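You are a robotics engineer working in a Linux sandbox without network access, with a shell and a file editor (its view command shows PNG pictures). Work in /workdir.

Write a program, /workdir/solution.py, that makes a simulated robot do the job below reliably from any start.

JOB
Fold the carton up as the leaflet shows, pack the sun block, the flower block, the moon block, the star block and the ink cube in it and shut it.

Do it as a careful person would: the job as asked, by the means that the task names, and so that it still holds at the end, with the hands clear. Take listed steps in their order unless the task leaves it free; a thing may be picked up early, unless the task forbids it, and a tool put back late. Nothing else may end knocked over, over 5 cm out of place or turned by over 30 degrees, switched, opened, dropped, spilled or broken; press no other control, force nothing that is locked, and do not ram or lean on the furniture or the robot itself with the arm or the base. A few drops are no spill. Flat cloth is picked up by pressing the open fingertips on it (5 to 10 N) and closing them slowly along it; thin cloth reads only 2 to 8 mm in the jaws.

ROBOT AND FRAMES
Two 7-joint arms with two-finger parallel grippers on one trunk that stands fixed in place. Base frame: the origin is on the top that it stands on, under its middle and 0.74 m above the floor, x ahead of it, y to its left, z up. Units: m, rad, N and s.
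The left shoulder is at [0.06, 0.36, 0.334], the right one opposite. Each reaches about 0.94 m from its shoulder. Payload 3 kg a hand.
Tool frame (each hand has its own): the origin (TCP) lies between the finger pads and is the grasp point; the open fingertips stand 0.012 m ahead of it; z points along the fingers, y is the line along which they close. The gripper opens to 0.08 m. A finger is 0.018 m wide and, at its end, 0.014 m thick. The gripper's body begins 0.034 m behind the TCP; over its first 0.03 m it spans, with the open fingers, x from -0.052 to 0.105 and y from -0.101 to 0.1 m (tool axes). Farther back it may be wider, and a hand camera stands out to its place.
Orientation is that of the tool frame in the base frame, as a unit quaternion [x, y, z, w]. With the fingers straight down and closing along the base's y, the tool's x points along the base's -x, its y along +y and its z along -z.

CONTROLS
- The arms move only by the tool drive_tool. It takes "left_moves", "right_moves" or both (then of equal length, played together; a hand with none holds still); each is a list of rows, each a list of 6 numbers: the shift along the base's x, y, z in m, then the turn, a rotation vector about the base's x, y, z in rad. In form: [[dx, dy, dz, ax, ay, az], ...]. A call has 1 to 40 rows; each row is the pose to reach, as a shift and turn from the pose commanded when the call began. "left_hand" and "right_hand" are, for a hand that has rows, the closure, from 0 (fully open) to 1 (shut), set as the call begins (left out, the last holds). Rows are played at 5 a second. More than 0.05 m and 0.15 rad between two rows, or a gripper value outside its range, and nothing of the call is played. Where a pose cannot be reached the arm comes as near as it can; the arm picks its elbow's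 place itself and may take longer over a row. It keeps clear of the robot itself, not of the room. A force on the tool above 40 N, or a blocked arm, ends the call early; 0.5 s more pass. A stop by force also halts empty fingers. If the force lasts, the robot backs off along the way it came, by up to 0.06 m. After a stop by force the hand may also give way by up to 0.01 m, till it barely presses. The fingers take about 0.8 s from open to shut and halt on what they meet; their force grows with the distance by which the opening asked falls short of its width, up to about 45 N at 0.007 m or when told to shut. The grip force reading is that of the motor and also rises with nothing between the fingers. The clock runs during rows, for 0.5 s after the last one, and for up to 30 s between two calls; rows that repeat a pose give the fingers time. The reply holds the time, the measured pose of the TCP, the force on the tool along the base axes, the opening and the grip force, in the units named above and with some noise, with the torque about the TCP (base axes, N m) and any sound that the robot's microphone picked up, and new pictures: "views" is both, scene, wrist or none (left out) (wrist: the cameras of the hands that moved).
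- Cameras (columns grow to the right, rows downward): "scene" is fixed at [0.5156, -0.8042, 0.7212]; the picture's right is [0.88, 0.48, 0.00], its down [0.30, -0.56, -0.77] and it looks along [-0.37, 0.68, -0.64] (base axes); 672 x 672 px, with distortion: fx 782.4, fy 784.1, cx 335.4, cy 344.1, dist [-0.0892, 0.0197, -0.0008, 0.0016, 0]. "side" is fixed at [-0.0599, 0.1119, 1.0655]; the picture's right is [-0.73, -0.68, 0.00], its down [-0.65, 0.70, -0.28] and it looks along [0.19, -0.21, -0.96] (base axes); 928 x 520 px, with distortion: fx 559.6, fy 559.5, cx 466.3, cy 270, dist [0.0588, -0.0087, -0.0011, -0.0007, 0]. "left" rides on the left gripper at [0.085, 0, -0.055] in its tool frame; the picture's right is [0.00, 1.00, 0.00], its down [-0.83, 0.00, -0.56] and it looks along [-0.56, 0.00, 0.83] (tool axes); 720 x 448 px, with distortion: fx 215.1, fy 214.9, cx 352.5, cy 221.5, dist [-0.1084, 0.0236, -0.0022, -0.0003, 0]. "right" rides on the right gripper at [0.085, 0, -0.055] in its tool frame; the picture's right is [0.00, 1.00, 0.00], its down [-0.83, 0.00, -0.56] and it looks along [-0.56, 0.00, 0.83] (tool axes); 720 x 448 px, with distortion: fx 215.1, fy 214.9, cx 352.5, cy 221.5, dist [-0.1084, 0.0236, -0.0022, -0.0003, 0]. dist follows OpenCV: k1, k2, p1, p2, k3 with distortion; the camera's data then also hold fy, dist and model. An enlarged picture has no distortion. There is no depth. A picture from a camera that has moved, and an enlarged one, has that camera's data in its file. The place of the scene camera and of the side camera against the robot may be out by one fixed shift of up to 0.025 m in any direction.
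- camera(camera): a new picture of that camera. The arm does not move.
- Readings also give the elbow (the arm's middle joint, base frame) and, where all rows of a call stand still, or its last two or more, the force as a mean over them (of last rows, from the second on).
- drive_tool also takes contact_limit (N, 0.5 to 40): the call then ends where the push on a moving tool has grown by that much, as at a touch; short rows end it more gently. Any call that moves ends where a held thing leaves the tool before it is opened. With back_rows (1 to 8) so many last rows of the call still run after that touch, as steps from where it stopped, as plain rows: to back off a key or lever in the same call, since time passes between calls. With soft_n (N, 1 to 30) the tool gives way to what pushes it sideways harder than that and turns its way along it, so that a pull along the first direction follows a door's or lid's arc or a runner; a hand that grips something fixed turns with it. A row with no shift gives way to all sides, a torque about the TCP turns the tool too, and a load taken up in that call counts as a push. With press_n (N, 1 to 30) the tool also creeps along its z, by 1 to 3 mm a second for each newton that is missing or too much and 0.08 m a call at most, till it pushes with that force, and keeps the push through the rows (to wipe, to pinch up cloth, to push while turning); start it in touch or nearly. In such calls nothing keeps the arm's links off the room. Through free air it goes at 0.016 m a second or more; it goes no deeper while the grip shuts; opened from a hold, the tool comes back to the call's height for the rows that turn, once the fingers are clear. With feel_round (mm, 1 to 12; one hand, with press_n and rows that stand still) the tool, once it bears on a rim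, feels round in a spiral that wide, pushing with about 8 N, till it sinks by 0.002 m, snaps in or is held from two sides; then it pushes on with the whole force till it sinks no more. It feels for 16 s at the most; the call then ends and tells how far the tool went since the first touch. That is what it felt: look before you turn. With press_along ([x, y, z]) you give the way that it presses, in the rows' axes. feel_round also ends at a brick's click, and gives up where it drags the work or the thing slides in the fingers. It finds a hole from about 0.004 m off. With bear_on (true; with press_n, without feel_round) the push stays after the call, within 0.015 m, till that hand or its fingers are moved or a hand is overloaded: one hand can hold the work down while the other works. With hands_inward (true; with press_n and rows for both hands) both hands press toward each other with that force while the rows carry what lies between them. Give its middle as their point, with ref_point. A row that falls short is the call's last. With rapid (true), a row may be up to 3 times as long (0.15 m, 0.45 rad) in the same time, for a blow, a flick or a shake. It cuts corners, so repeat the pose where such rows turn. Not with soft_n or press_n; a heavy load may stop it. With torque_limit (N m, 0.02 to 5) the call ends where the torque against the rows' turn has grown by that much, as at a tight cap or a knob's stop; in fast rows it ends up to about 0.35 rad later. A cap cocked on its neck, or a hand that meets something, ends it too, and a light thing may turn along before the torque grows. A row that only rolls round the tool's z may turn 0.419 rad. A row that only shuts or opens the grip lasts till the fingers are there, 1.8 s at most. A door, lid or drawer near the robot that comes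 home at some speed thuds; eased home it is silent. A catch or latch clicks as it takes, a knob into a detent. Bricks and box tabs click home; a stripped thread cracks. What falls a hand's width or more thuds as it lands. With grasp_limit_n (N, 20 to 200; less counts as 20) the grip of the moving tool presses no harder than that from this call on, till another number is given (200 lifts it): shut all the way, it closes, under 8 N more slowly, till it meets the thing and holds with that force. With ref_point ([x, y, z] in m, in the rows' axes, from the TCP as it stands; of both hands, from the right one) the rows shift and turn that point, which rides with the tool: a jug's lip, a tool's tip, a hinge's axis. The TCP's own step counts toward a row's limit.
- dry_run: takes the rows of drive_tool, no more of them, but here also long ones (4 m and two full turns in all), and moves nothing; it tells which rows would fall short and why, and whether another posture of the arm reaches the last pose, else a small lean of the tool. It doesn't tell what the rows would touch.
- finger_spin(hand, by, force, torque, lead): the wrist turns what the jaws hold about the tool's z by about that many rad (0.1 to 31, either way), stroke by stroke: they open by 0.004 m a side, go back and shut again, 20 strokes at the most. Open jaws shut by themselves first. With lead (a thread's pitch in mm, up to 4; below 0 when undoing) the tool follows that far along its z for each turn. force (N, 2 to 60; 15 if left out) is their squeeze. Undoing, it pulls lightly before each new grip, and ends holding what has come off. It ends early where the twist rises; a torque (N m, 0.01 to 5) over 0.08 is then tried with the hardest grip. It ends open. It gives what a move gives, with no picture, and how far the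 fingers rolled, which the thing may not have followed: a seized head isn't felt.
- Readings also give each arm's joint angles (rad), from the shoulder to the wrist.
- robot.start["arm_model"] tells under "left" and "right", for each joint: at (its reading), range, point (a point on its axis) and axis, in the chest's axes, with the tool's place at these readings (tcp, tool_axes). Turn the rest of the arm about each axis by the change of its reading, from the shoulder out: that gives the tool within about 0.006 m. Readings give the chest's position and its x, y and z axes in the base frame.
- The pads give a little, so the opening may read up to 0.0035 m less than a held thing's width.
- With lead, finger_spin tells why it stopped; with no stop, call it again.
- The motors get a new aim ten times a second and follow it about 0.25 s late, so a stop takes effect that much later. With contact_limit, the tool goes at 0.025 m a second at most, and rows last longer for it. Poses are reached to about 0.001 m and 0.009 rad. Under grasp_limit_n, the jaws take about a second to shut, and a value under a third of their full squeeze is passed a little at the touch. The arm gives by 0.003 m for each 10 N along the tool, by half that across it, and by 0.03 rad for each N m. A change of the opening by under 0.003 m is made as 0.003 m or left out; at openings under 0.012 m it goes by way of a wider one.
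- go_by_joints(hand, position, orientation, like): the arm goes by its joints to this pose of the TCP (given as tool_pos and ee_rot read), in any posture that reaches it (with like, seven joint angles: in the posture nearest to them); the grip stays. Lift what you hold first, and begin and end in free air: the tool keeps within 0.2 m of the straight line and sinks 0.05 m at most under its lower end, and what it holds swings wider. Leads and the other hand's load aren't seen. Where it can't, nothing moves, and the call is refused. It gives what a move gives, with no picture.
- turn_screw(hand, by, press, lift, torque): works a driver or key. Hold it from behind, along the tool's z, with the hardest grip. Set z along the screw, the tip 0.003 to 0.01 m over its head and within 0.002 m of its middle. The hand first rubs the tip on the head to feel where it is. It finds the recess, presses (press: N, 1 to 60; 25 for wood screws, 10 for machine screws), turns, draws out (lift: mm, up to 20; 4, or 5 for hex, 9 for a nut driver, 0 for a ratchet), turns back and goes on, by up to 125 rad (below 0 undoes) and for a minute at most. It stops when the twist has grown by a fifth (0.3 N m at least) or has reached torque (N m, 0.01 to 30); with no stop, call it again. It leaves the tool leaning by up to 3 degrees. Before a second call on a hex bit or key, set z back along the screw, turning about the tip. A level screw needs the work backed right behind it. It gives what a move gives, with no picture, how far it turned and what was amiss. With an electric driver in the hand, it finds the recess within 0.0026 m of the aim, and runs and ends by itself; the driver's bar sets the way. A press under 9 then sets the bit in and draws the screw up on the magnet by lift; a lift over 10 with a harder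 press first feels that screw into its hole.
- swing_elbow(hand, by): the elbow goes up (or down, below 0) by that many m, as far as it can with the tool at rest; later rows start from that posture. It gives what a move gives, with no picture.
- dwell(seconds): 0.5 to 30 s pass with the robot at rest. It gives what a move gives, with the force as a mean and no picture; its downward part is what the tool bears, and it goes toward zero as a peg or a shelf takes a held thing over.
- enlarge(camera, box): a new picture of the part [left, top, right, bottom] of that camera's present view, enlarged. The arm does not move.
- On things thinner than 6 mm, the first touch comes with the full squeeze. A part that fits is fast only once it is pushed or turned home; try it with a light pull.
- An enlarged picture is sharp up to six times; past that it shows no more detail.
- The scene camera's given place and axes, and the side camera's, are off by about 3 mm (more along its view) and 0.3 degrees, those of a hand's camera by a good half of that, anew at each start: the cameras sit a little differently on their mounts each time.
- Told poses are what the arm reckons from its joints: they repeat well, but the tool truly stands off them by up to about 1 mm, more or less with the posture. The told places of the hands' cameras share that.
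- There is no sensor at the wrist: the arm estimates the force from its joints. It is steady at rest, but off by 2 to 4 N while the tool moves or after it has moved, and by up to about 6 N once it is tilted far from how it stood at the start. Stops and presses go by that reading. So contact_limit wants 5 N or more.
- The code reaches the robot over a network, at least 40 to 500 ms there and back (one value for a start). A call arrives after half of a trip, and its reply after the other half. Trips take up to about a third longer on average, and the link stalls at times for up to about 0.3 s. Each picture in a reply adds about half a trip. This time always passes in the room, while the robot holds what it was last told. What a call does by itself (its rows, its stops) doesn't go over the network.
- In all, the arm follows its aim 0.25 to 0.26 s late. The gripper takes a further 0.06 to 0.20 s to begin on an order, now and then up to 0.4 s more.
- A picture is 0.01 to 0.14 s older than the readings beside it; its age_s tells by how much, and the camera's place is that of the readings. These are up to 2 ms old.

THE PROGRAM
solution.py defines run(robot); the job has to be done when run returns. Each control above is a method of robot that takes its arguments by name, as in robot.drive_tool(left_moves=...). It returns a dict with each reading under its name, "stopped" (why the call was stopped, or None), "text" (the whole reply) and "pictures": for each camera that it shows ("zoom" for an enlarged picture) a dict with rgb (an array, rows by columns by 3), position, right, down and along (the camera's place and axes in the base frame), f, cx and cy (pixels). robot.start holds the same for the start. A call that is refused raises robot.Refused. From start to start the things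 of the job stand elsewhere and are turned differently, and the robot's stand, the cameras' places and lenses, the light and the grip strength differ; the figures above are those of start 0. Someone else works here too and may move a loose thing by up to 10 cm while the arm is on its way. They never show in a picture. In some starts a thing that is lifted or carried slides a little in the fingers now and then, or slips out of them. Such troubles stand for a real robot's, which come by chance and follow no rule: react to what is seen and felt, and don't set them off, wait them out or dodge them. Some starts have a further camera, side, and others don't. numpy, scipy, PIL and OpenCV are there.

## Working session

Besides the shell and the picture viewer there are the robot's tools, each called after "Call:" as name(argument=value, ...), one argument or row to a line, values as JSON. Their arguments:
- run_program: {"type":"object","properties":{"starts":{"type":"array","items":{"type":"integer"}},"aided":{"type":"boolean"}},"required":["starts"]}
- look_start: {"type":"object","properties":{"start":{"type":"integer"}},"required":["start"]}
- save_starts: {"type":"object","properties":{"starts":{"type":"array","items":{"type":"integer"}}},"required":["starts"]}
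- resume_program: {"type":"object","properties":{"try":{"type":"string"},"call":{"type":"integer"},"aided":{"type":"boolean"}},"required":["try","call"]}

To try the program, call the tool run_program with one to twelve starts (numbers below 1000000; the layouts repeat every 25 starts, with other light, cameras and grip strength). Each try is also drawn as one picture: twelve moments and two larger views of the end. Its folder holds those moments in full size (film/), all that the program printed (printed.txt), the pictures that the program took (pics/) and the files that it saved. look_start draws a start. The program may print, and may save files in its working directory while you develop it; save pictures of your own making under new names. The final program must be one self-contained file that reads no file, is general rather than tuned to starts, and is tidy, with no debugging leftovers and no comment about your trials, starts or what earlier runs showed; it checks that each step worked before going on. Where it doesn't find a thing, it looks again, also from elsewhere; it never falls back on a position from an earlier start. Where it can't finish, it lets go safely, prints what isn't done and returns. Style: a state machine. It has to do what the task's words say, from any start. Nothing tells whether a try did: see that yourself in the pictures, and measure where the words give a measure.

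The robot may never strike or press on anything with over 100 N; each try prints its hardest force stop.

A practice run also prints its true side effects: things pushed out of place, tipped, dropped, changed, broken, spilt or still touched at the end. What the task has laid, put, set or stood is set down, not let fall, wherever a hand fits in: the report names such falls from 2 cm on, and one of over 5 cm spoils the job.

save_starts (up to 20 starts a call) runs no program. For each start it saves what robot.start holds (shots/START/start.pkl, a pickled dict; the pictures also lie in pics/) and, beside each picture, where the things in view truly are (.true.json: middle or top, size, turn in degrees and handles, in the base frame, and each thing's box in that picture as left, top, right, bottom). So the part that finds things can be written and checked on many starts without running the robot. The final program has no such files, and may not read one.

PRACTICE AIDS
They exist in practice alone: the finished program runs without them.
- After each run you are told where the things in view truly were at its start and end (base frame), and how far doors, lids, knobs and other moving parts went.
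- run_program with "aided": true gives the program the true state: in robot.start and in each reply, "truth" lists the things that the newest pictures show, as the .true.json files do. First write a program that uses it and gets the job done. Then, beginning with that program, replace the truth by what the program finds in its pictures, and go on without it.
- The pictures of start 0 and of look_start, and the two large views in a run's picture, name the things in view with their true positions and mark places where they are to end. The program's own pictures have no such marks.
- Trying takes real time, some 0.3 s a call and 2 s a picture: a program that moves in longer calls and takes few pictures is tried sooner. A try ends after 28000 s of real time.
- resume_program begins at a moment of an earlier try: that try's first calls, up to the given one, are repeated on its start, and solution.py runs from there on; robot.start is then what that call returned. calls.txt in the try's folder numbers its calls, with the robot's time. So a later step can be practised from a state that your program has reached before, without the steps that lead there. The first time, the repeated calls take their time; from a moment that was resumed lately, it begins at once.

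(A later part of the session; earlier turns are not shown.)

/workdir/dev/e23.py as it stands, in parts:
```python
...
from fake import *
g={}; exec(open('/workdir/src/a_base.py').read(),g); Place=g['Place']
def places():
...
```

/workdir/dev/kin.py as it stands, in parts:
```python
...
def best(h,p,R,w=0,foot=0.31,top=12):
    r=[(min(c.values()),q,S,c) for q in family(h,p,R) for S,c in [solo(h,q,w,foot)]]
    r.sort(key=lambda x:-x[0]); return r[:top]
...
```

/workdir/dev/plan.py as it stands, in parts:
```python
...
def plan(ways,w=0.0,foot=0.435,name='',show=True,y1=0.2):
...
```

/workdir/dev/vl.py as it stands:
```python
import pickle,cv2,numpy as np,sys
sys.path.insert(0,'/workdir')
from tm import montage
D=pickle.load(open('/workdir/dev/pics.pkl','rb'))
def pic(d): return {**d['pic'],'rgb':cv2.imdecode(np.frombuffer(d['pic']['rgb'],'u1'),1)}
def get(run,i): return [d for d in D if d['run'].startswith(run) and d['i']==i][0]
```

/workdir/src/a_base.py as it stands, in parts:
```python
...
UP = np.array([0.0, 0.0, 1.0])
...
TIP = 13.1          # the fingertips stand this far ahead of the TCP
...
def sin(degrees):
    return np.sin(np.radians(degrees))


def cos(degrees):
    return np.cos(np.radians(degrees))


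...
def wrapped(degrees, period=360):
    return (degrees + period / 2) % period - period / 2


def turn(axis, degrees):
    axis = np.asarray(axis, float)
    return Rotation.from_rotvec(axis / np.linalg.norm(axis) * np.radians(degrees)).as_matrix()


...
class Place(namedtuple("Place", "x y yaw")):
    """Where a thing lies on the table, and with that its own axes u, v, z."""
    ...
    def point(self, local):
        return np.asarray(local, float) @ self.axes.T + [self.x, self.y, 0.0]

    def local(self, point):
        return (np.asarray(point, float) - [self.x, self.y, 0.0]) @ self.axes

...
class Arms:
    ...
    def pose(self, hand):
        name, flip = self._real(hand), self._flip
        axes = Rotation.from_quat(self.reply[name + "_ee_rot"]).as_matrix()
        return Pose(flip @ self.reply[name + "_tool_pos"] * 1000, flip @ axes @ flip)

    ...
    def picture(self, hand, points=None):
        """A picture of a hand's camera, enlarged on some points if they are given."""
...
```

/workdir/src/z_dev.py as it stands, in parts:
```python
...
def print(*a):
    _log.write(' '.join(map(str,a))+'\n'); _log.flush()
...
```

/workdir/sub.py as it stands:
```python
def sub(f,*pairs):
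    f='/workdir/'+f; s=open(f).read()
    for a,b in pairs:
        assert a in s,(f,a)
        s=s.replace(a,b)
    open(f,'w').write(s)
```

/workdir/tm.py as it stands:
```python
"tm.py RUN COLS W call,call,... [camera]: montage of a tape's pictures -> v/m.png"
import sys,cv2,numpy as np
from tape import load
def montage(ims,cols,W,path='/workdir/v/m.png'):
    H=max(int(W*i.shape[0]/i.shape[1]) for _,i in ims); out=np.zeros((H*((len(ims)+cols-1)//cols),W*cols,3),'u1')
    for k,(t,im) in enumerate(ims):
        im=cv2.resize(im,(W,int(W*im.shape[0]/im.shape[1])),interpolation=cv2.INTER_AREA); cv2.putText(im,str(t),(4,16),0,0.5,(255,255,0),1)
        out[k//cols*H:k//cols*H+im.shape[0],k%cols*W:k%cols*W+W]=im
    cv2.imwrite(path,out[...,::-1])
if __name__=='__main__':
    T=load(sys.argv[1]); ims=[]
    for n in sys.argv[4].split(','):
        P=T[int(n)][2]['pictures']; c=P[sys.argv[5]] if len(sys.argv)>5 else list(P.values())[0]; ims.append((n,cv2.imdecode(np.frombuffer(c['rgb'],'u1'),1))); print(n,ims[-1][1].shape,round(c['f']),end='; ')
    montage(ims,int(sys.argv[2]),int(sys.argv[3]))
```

View /workdir/v/m.png

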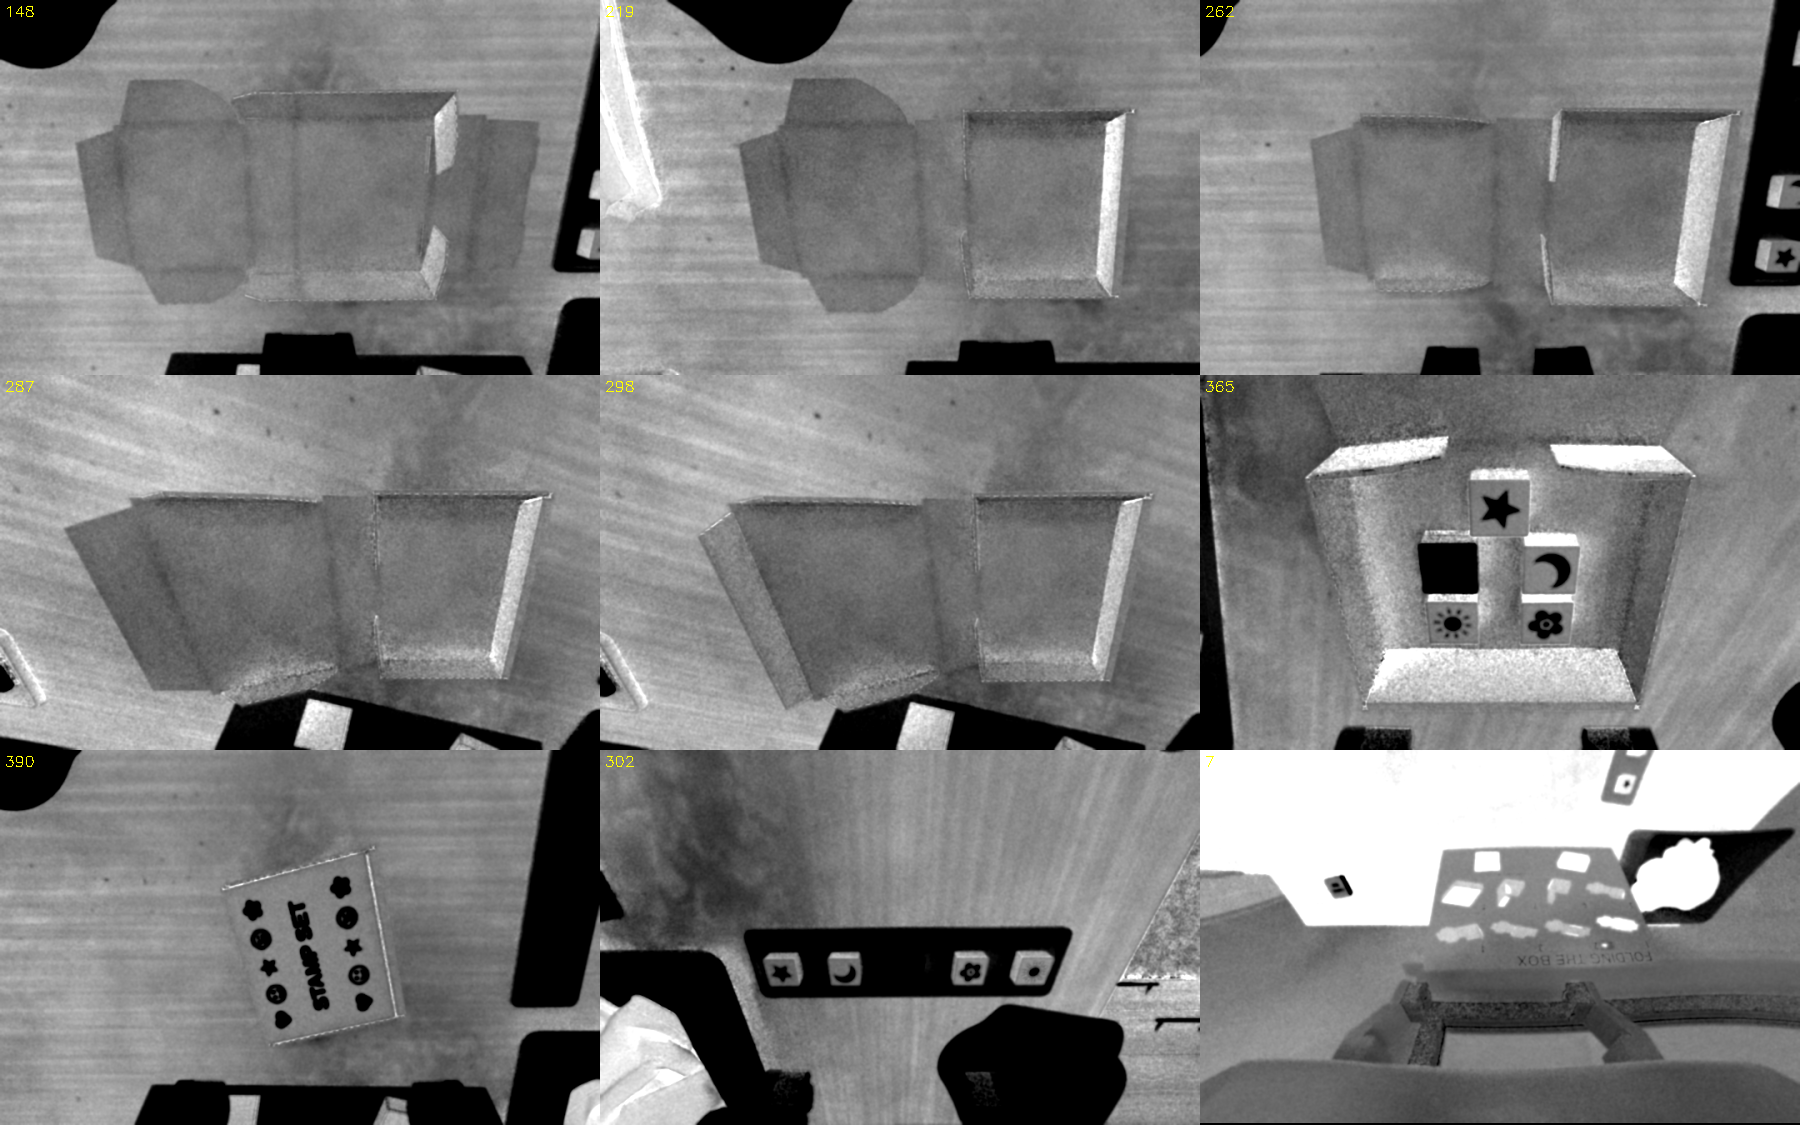

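```bash
cd /workdir; python3 - <<'E'
from sub import sub
import inspect; print(inspect.getsource(sub))
E
cat fk; python3 - <<'E'
import sys; sys.path.insert(0,'/workdir/dev')
from vl import *
d=get('076_start120',365)
for n,t in d['truth'].items():
    if n.startswith('carton'): print(t)
d=get('076_start120',390)
for n,t in d['truth'].items():
    if n in d['fresh'] and 'pivot' not in t: print(t)
print(get('076_start120',7)['truth']['box folding leaflet'])
E
```

```text
def sub(f,*pairs):
    f='/workdir/'+f; s=open(f).read()
    for a,b in pairs:
        assert a in s,(f,a)
        s=s.replace(a,b)
    open(f,'w').write(s)

#!/bin/bash
cd /workdir; ./mk >/dev/null && python3 dev/fake2.py "$@"
{'name': 'carton', 'centre': [0.28, -0.052, 0.002], 'size': [0.163, 0.143, 0.003], 'yaw': -165.0, 'tilt': 0, 'foot_top_z': [0.0, 0.003]}
{'name': 'carton inside', 'top': [0.28, -0.054, 0.003], 'size': [0.136, 0.106], 'yaw': -165.0}
{'name': 'carton left side', 'centre': [0.358, -0.031, 0.026], 'moves': 'turns', 'axis': [0.26, -0.97, 0.0], 'pivot': [0.358, -0.031, 0.002], 'now': 89.7, 'shut_open': [90.0, 0.0]}
{'name': 'carton left front ear', 'centre': [0.312, 0.028, 0.026], 'handles': [[0.29, 0.022, 0.016]], 'moves': 'turns', 'axis': [0.0, 0.0, 1.0], 'pivot': [0.341, 0.035, 0.027], 'now': 89.6, 'shut_open': [90.0, 0.0]}
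{'name': 'carton left back ear', 'centre': [0.35, -0.106, 0.026], 'handles': [[0.331, -0.114, 0.016]], 'moves': 'turns', 'axis': [0.0, 0.0, -1.0], 'pivot': [0.376, -0.096, 0.027], 'now': 84.6, 'shut_open': [90.0, 0.0]}
{'name': 'carton left lid wing', 'centre': [0.395, -0.19, 0.079], 'handles': [[0.395, -0.193, 0.097]], 'moves': 'turns', 'axis': [0.22, -0.83, 0.52], 'pivot': [0.398, -0.197, 0.061], 'now': 93.6, 'shut_open': [90.0, 0.0]}
{'name': 'carton front wall', 'centre': [0.261, 0.017, 0.026], 'moves': 'turns', 'axis': [0.97, 0.26, 0.0], 'pivot': [0.261, 0.017, 0.002], 'now': 89.4, 'shut_open': [90.0, 0.0]}
{'name': 'carton back wall', 'centre': [0.304, -0.141, 0.014], 'moves': 'turns', 'axis': [-0.97, -0.26, 0.0], 'pivot': [0.298, -0.121, 0.002], 'now': 31.1, 'shut_open': [90.0, 0.0]}
{'name': 'carton lid flap', 'centre': [0.338, -0.269, 0.116], 'handles': [[0.337, -0.267, 0.128]], 'moves': 'turns', 'axis': [-0.97, -0.26, 0.0], 'pivot': [0.339, -0.272, 0.096], 'now': 67.8, 'shut_open': [90.0, 0.0]}
{'name': 'carton wall top', 'centre': [0.262, 0.014, 0.051], 'moves': 'turns', 'axis': [0.97, 0.26, 0.0], 'pivot': [0.261, 0.018, 0.051], 'now': 85.8, 'shut_open': [90.0, 0.0]}
{'name': 'carton inner wall', 'centre': [0.263, 0.011, 0.027], 'handles': [[0.263, 0.01, 0.011]], 'moves': 'turns', 'axis': [0.97, 0.26, 0.0], 'pivot': [0.263, 0.011, 0.051], 'now': 93.4, 'shut_open': [90.0, 0.0]}
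{'name': 'carton right front ear', 'centre': [0.211, 0.0, 0.027], 'handles': [[0.233, 0.006, 0.023]], 'moves': 'turns', 'axis': [0.02, 0.0, -1.0], 'pivot': [0.183, -0.008, 0.027], 'now': 89.6, 'shut_open': [90.0, 0.0]}
{'name': 'carton lid', 'centre': [0.324, -0.217, 0.061], 'moves': 'turns', 'axis': [-0.97, -0.26, 0.0], 'pivot': [0.309, -0.162, 0.027], 'now': -0.1, 'shut_open': [90.0, 0.0]}
{'name': 'carton right side', 'centre': [0.2, -0.073, 0.026], 'moves': 'turns', 'axis': [-0.26, 0.97, 0.0], 'pivot': [0.201, -0.073, 0.002], 'now': 89.0, 'shut_open': [90.0, 0.0]}
{'name': 'carton right back ear', 'centre': [0.245, -0.132, 0.026], 'handles': [[0.265, -0.127, 0.023]], 'moves': 'turns', 'axis': [-0.02, 0.0, 1.0], 'pivot': [0.218, -0.139, 0.027], 'now': 88.8, 'shut_open': [90.0, 0.0]}
{'name': 'carton right lid wing', 'centre': [0.247, -0.23, 0.079], 'handles': [[0.248, -0.233, 0.097]], 'moves': 'turns', 'axis': [-0.22, 0.83, -0.52], 'pivot': [0.25, -0.237, 0.061], 'now': 88.4, 'shut_open': [90.0, 0.0]}
{'name': 'carton', 'centre': [0.273, -0.05, 0.002], 'size': [0.163, 0.143, 0.003], 'yaw': -166.0, 'tilt': 0, 'foot_top_z': [0.0, 0.003]}
{'name': 'sun block', 'centre': [0.294, -0.015, 0.013], 'size': [0.03, 0.03, 0.02], 'yaw': -77.0, 'tilt': 0, 'foot_top_z': [0.003, 0.023]}
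{'name': 'carton inside', 'top': [0.273, -0.051, 0.003], 'size': [0.136, 0.106], 'yaw': -166.0}
{'name': 'flower block', 'centre': [0.24, -0.028, 0.013], 'size': [0.03, 0.03, 0.02], 'yaw': -76.0, 'tilt': 0, 'foot_top_z': [0.003, 0.023]}
{'name': 'moon block', 'centre': [0.248, -0.063, 0.013], 'size': [0.03, 0.03, 0.02], 'yaw': 13.0, 'tilt': 0, 'foot_top_z': [0.003, 0.023]}
{'name': 'star block', 'centre': [0.283, -0.091, 0.013], 'size': [0.03, 0.03, 0.02], 'yaw': 14.0, 'tilt': 0, 'foot_top_z': [0.003, 0.023]}
{'name': 'ink cube', 'centre': [0.302, -0.051, 0.013], 'size': [0.031, 0.031, 0.02], 'yaw': -76.0, 'tilt': 0, 'foot_top_z': [0.003, 0.023]}
{'name': 'box folding leaflet', 'centre': [0.515, -0.046, 0.133], 'size': [0.42, 0.193, 0.265], 'yaw': -88.0, 'tilt': 0, 'foot_top_z': [0.0, 0.265]}
```

```bash
cd /workdir; python3 - <<'E'
from sub import sub
sub('src/a_base.py',("    return Rotation.from_rotvec(axis / np.linalg.norm(axis) * np.radians(degrees)).as_matrix()","    return cv2.Rodrigues(axis / np.linalg.norm(axis) * np.radians(degrees))[0]"))
E
cat > src/b_view.py <<'E'
# ---------------------------------------------------------------- pictures

class View:
    """A picture and the camera that took it."""

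    MOUNT = np.array([[85.0, 0.0, -55.0], [0.0, 1.0, 0.0], [-0.828, 0.0, -0.561], [-0.561, 0.0, 0.828]])
    FINGERTIPS = 0.27   # slope, in the camera's axes, below which the hand is in the picture

    def __init__(self, picture, flip, pose=None):
        """With a tool pose, the camera is taken to ride on a hand at that pose."""
        self.rgb = picture["rgb"]
        self.focal = np.array([picture["f"], picture.get("fy", picture["f"])])
        self.centre = np.array([picture["cx"], picture["cy"]])
        self.distortion = picture.get("dist", np.zeros(5))
        if pose is None:
            self.position = flip @ picture["position"] * 1000
            self.axes = flip @ np.array([picture[key] for key in ("right", "down", "along")]).T
        else:
            self.position = pose.position + pose.axes @ self.MOUNT[0]
            self.axes = pose.axes @ flip @ self.MOUNT[1:].T

    def project(self, points):
        """Pixels of points; those behind the camera or far to its side land outside the picture."""
        seen = (np.asarray(points, float) - self.position) @ self.axes
        depth = np.maximum(seen[..., 2], 0.35 * np.hypot(seen[..., 0], seen[..., 1]) + 1e-6)
        x, y = seen[..., 0] / depth, seen[..., 1] / depth
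        k1, k2, p1, p2, k3 = self.distortion
        r2 = x * x + y * y
        gain = 1 + r2 * (k1 + r2 * (k2 + r2 * k3))
        bent = np.stack([x * gain + 2 * p1 * x * y + p2 * (r2 + 2 * x * x),
                         y * gain + 2 * p2 * x * y + p1 * (r2 + 2 * y * y)], -1)
        return bent * self.focal + self.centre


# Points on the edges of a thing, in its own axes. `along` runs along the edge, with the yellower side on its right.
# The columns of `weights` tell how much a point counts as a step in yellowness, as any edge, and as a thin dark line.
Marks = namedtuple("Marks", "points along weights")


def marks_along(corners, weights, spacing=5.0):
    points, along = [], []
    for start, end in zip(np.array(corners[:-1], float), np.array(corners[1:], float)):
        count = max(1, round(np.linalg.norm(end - start) / spacing))
        points += [start + (end - start) * (index + 0.5) / count for index in range(count)]
        along += [(end - start) / np.linalg.norm(end - start)] * count
    return Marks(np.array(points), np.array(along), np.tile(weights, (len(points), 1)))


def blurred(image, sigma):
    return cv2.GaussianBlur(image, (0, 0), sigma)


def disc(size):
    return cv2.getStructuringElement(cv2.MORPH_ELLIPSE, (size, size))


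class Plan:
    """A picture redrawn as from straight above, with a pixel to the mm at some height, and the edges in it.

    Card is told from the table by its yellowness, log(green / blue), which shadows and the light's colour hardly change.
    """

    def __init__(self, view, around, height=0.0, contrast=1.0):
        self.eye, self.height, self.corner = view.position, height, np.zeros(2)
        bounds = self.pixels(around)
        self.corner = np.floor(bounds.min(0))
        columns, rows = np.ceil(bounds.max(0) - self.corner).astype(int)
        x, y = np.meshgrid(np.arange(columns) + self.corner[0], np.arange(rows) + self.corner[1])
        source = view.project(np.dstack([x, y, np.full_like(x, height)])).astype(np.float32)
        self.colour = np.log(cv2.remap(view.rgb.astype(np.float32), source, None, cv2.INTER_LINEAR) + 4)
        limit = np.minimum(view.rgb.shape[1::-1], [np.inf, view.centre[1] + view.FINGERTIPS * view.focal[1]]) - 1
        self.seen = cv2.erode(((source > 0) & (source < limit)).all(2).astype(np.uint8), disc(9), borderValue=0)
        self.yellow = self.colour[..., 1] - self.colour[..., 2]
        self.light = self.colour.mean(2)
        self.edges = self._edges(contrast)

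    def _edges(self, contrast):
        def slope(image, sigma, full):
            smooth = blurred(image, sigma)
            both = np.dstack([cv2.Sobel(smooth, -1, 1, 0), cv2.Sobel(smooth, -1, 0, 1)]) / 8
            return both / np.hypot(np.linalg.norm(both, axis=2, keepdims=True), full * contrast)

        x, y = slope(self.light, 0.8, 0.03).transpose(2, 0, 1)
        dark = blurred(cv2.morphologyEx(blurred(self.light, 0.6), cv2.MORPH_BLACKHAT, disc(7)), 1.1)
        dark = dark ** 2 / (dark ** 2 + 0.12 ** 2)
        return np.dstack([slope(self.yellow, 1.2, 0.012), x * x - y * y, 2 * x * y,
                          dark - blurred(dark, 6)]) * self.seen[..., None]

    def _scale(self, points):
        return (self.eye[2] - self.height) / np.maximum(self.eye[2] - points[..., 2:], 20)

    def pixels(self, points):
        return self.eye[:2] + (points[..., :2] - self.eye[:2]) * self._scale(points) - self.corner

    def _probes(self, marks, place):
        """Where marks fall in the plan, and the pattern of edges that each stands for."""
        points = place.point(marks.points)
        pixels = self.pixels(points)
        along = (self.pixels(points + marks.along @ place.axes.T) - pixels) / self._scale(points)
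        length = np.linalg.norm(along, axis=1) + 1e-6
        x, y = along[:, 1] / length, -along[:, 0] / length
        step, edge, dark = marks.weights.T * np.minimum(length, 1)
        pattern = np.c_[step * x, step * y, edge * (x * x - y * y), edge * 2 * x * y, dark]
        return pixels.astype(np.float32), pattern.astype(np.float32), self._scale(points)

    def support(self, marks, place):
        """How well the picture bears out each mark, and how well it would at best."""
        pixels, pattern, _ = self._probes(marks, place)
        found = cv2.remap(self.edges[..., :4], pixels[None], None, cv2.INTER_LINEAR)[0]
        dark = cv2.remap(self.edges[..., 4], pixels[None], None, cv2.INTER_LINEAR)[0]
        seen = cv2.remap(self.seen, pixels[None], None, cv2.INTER_NEAREST)[0]
        return (np.c_[found, dark] * pattern).sum(1), np.linalg.norm(pattern, axis=1) * seen
E
cat > src/c_model.py <<'E'
# ---------------------------------------------------------------- the things

CARD = 3.0
SIDE_HINGE, FRONT_HINGE, BACK_HINGE, WING_HINGE = 81.8, 72.4, 71.5, 78.0
WALL, FRONT_LENGTH, LID, WING = 48.5, 103.6, 133.5, 40.0
NEAR, FAR = 1, -1
SIDE_NAME = {NEAR: "near side", FAR: "far side"}
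TRAY = (310.0, 75.0, 10.0)
LEAFLET_WIDTH, LEAFLET_SLOPE, LEAFLET_LEAN = 420.0, 306.0, 30.0
SHUT_FINGERS = np.array([[x * width, y * depth, TIP - height] for x in (1, -1) for y in (1, -1) for height, width, depth in
                         ((0.5, 9.3, 13), (16, 9.5, 14), (21, 10, 18), (26, 10.3, 22), (31, 10.7, 25.5))])

Panel = namedtuple("Panel", "parent outward outline")   # the outline begins on the panel's hinge


def panels():
    """The panels of the flat blank, each after the one that it hangs on."""
    def across(parent, start, end, first, last=None):
        last = last or first
        return Panel(parent, (0, np.sign(end - start)), [(-first, start), (first, start), (last, end), (-last, end)])

    lid = BACK_HINGE + 48.9
    found = {"base": across(None, -FRONT_HINGE, BACK_HINGE, SIDE_HINGE),
             "front wall": across("base", -FRONT_HINGE, -120.9, 83),
             "wall top": across("front wall", -120.9, -127.7, 78.5),
             "inner wall": across("wall top", -127.7, -FRONT_HINGE - FRONT_LENGTH, 77),
             "back wall": across("base", BACK_HINGE, lid, 81.7),
             "lid": across("back wall", lid, lid + LID, WING_HINGE),
             "flap": across("lid", lid + LID, 294, 72, 62)}
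    for side, word in ((NEAR, "near"), (FAR, "far")):
        found[f"{word} side"] = Panel("base", (side, 0), [
            (side * u, v) for u, v in ((SIDE_HINGE, -68.5), (SIDE_HINGE, 68.5), (SIDE_HINGE + WALL, 68.5), (SIDE_HINGE + WALL, -68.5))])
        for end, name, tip in ((-1, "front", 128), (1, "back", 125)):
            found[f"{word} {name} ear"] = Panel(f"{word} side", (0, end), [
                (side * u, end * v) for u, v in ((84.7, 68.5), (128.7, 68.5), (128.7, tip - 20), (118.7, tip), (84.7, tip))])
        found[f"{word} wing"] = Panel("lid", (side, 0), [
            (side * (WING_HINGE + height), lid + v) for v, height in
            ((7, 0), (8, 6), (13, 15), (23, 24), (38, 33), (52, WING), (110, WING), (126, 0))])
    return found


class Carton:
    """The carton's place, the angle of each of its folds, and the edges that a camera sees of it."""

    PANELS = panels()
    HINGES = list(PANELS)[1:]
    ORIGIN = np.array([-140, -190])     # of the map of the flat blank

    def __init__(self):
        self.place = None
        self.angle = dict.fromkeys(self.HINGES, 0.0)
        self.map = np.full((2 * 500, 2 * 280), -1, np.int16)
        rims = []
        for index, panel in enumerate(self.PANELS.values()):
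            corners = np.array(panel.outline, np.float32)
            cv2.fillPoly(self.map, [np.round(2 * (corners - self.ORIGIN)).astype(np.int32)], index)
            corners = np.c_[corners, np.zeros(len(corners))][::int(np.sign(cv2.contourArea(corners, True)))]
            rims.append(marks_along([*corners, corners[0]], index, 4))
        self.points, self.along, owner = map(np.concatenate, zip(*rims))
        self.owner = owner[:, 0]
        self.outward = np.cross(self.along, UP)
        self.beyond = self._panel_at(self.points + self.outward)
        self.gap = (self.beyond < 0) & (self._panel_at(self.points + 4 * self.outward) >= 0)

    def _panel_at(self, points):
        column, row = np.moveaxis(np.clip(2 * (points[..., :2] - self.ORIGIN) + 0.5, 0, [559, 999]).astype(int), -1, 0)
        return self.map[row, column]

    def _frames(self, angle):
        """The axes and origins that take each panel from the flat blank to where it is folded."""
        frames = {None: (np.eye(3), UP * CARD / 2)}
        for name, panel in self.PANELS.items():
            axes, origin = frames[panel.parent]
            fold = turn((panel.outward[1], -panel.outward[0], 0), angle.get(name, 0.0))
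            pivot = np.array([*panel.outline[0], 0])
            frames[name] = axes @ fold, origin + axes @ (pivot - fold @ pivot)
        return map(np.array, zip(*list(frames.values())[1:]))

    def marks(self, eye, angle):
        """The edges seen from a point (given in the carton's axes) if the folds stand at these angles."""
        axes, origins = self._frames(angle)
        points, along, outward = (np.einsum("nij,nj->ni", axes[self.owner], part) for part in (self.points, self.along, self.outward))
        points += origins[self.owner]
        faces = axes[self.owner, :, 2]
        sight = (eye - points) / np.linalg.norm(eye - points, axis=1, keepdims=True)
        facing = (faces * sight).sum(1)
        face_rim = points + CARD / 2 * np.sign(facing)[:, None] * faces
        cut_shown = np.clip(1.6 * (outward * sight).sum(1) - 0.3, 0, 1)
        bend = 1 - (faces * axes[self.beyond, :, 2]).sum(1)
        free, flat_gap = self.beyond < 0, self.gap & (np.abs(faces[:, 2]) > 0.95)
        weights = np.c_[(free & ~flat_gap) * np.clip(3 * facing, 0.0, 1) * (1 - cut_shown) + free * np.clip(-3 * facing, 0, 0.5),
                        ~free * np.clip(bend, 0, 1) * np.clip(2 * np.abs(facing), 0, 0.5),
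                        free * 2 * cut_shown + flat_gap * 0.5]
        points = np.where((cut_shown > 0.5)[:, None] & free[:, None], points, face_rim) + flat_gap[:, None] * outward

        # A mark is hidden where the line of sight to it passes through another panel.
        near = (points + 4 * sight - origins[:, None]) @ axes
        far = (eye - origins[:, None]) @ axes
        share = near[..., 2:] / (near[..., 2:] - far[..., 2:])
        hit = self._panel_at(near + share * (far - near)) == np.arange(len(axes))[:, None]
        shown = ~(hit & (share[..., 0] > 0) & (share[..., 0] < 1)).any(0) & (weights.sum(1) > 0.05)
        return Marks(points[shown], along[shown], weights[shown])

    def flap_crease(self):
        back, lid = self.angle["back wall"], self.angle["back wall"] + self.angle["lid"]
        return np.array([0, BACK_HINGE + WALL * cos(back) + LID * cos(lid), 1.5 + WALL * sin(back) + LID * sin(lid)])


def block_of(place, u, v, z):
    """The corners of a cuboid of a thing, given by the ranges of its three axes."""
    return place.point([[a, b, c] for a in u for b in v for c in z])


E
cat >> dev/vl.py <<'E'
exec(''.join(open(f'/workdir/src/{f}.py').read() for f in ('a_base','b_view','c_model')))
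np.set_printoptions(precision=1,suppress=True,linewidth=200)
def mirrored(d): return cos(d['truth']['carton']['yaw'])>0
def view(d): return View(pic(d),np.diag([1.,-1. if mirrored(d) else 1.,1.]))
_C=Carton()
def truth(d):
    "place (refined from the pivots) and angles"
    T=d['truth']; m=mirrored(d)
    far,near=('right','left') if m else ('left','right')
    N={'front wall':'front wall','wall top':'wall top','inner wall':'inner wall','back wall':'back wall','lid':'lid','lid flap':'flap'}
    for a,b in ((far,'far'),(near,'near')): N.update({a+' side':b+' side',a+' front ear':b+' front ear',a+' back ear':b+' back ear',a+' lid wing':b+' wing'})
    A=dict.fromkeys(Carton.HINGES,0.); A.update({b:T['carton '+a]['now'] for a,b in N.items() if 'carton '+a in T})
    t=T['carton']; x,y,yaw=t['centre'][0]*1000,t['centre'][1]*1000,t['yaw']
    p=Place(x,-y,(180-yaw)%360) if m else Place(x,y,yaw%360)
    return p,A
def thing(d,name):
    t=d['truth'].get(name)
    if not t: return None
    x,y,yaw=t['centre'][0]*1000,t['centre'][1]*1000,t['yaw']
    if 'leaflet' in name: yaw=wrapped(yaw+90,180); x,y=x-96*cos(yaw),y-96*sin(yaw)
    if 'tray' in name: yaw=wrapped(yaw,180)
    return Place(x,-y,-yaw) if mirrored(d) else Place(x,y,yaw)
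def draw(plan,marks,place,k=2):
    im=np.clip((np.exp(plan.colour)-4)*1.3,0,255).astype('u1'); im=cv2.resize(im,None,fx=k,fy=k,interpolation=cv2.INTER_CUBIC)
    if marks is not None:
        for q,w in zip(plan.pixels(place.point(marks.points)),marks.weights):
            c=[0,0,0]; c[[1,2,0][int(np.argmax(w))]]=255; cv2.circle(im,tuple(np.round((q+.5)*k-.5).astype(int).tolist()),1,c,-1)
    return np.ascontiguousarray(im[::-1])
E
python3 - <<'E'
import sys,time; sys.path.insert(0,'/workdir/dev')
from vl import *
ims=[]
for i in (82,148,219,287,298,390):
    d=get('076_start120',i); p,A=truth(d); v=view(d)
    t=time.time(); P=Plan(v,block_of(p,(-150,150),(-190,310),(0,50))); t1=time.time()
    M=_C.marks(p.local(v.position),A); t2=time.time(); s,b=P.support(M,p); t3=time.time()
    print(i,len(M.points),s.sum()/b.sum(),t1-t,t2-t1,t3-t2)
    ims.append((i,np.ascontiguousarray(np.rot90(draw(P,M,p)))))
montage(ims,2,950)
E
```

```text
Traceback (most recent call last):
  File "<stdin>", line 7, in <module>
NameError: name '_C' is not defined
```

View /workdir/v/m.png

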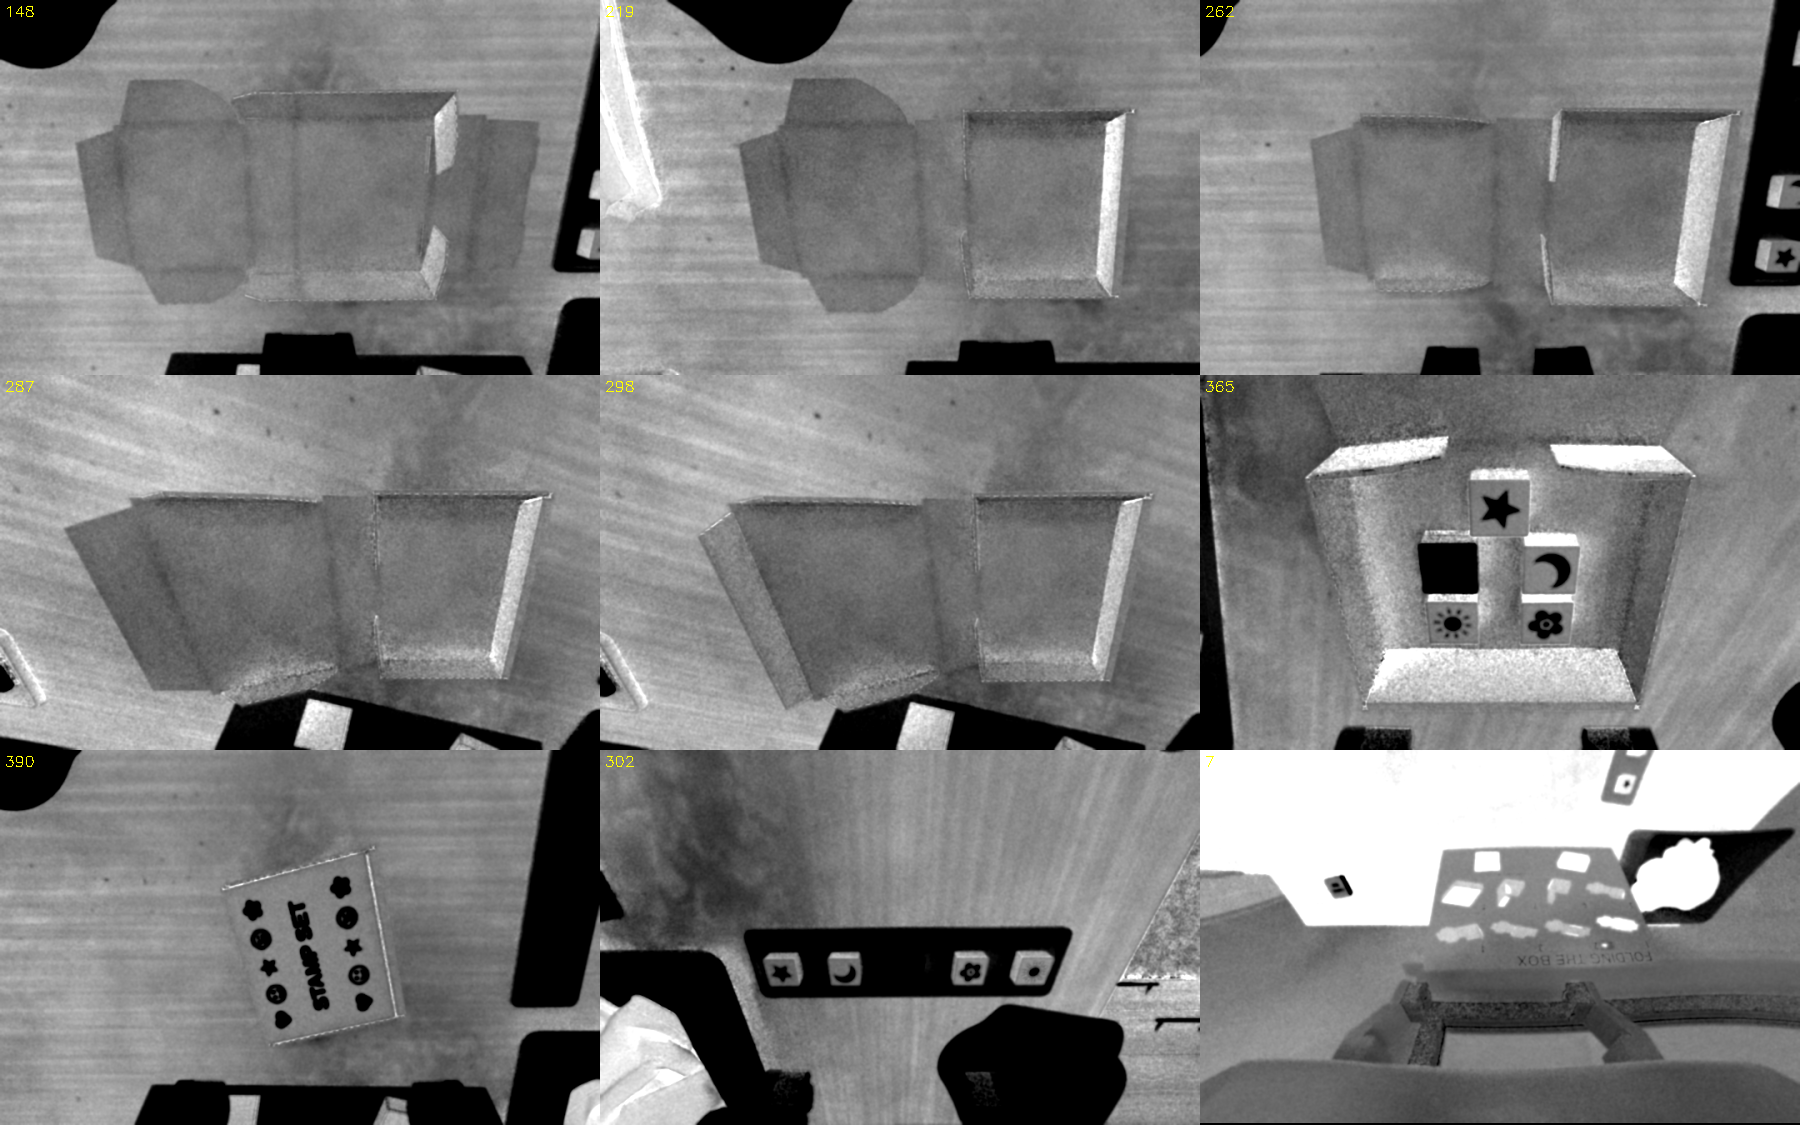

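```bash
cd /workdir; sed -i 's/_C=Carton()/CC=Carton()/' dev/vl.py; cat > dev/t1.py <<'E'
import sys,time; sys.path.insert(0,'/workdir/dev')
from vl import *
ims=[]
for i in (82,148,219,287,298,390):
    d=get('076_start120',i); p,A=truth(d); v=view(d)
    t=time.time(); P=Plan(v,block_of(p,(-150,150),(-190,310),(0,50))); t1=time.time()
    M=CC.marks(p.local(v.position),A); t2=time.time(); s,b=P.support(M,p); t3=time.time()
    print(i,len(M.points),s.sum()/b.sum(),t1-t,t2-t1,t3-t2)
    ims.append((i,np.ascontiguousarray(np.rot90(draw(P,M,p)))))
montage(ims,2,950)
E
python3 dev/t1.py
```

```text
82 490 0.2561386 0.06927299499511719 0.0024907588958740234 0.0016100406646728516
148 658 0.20937186 0.05524873733520508 0.0023963451385498047 0.0015974044799804688
219 787 0.19127387 0.04554462432861328 0.0024504661560058594 0.0014781951904296875
287 941 0.20880415 0.09014391899108887 0.0024182796478271484 0.002415895462036133
298 1013 0.15522611 0.06841897964477539 0.002766847610473633 0.0022127628326416016
390 622 0.2853059 0.06450080871582031 0.0024480819702148438 0.002117633819580078
```

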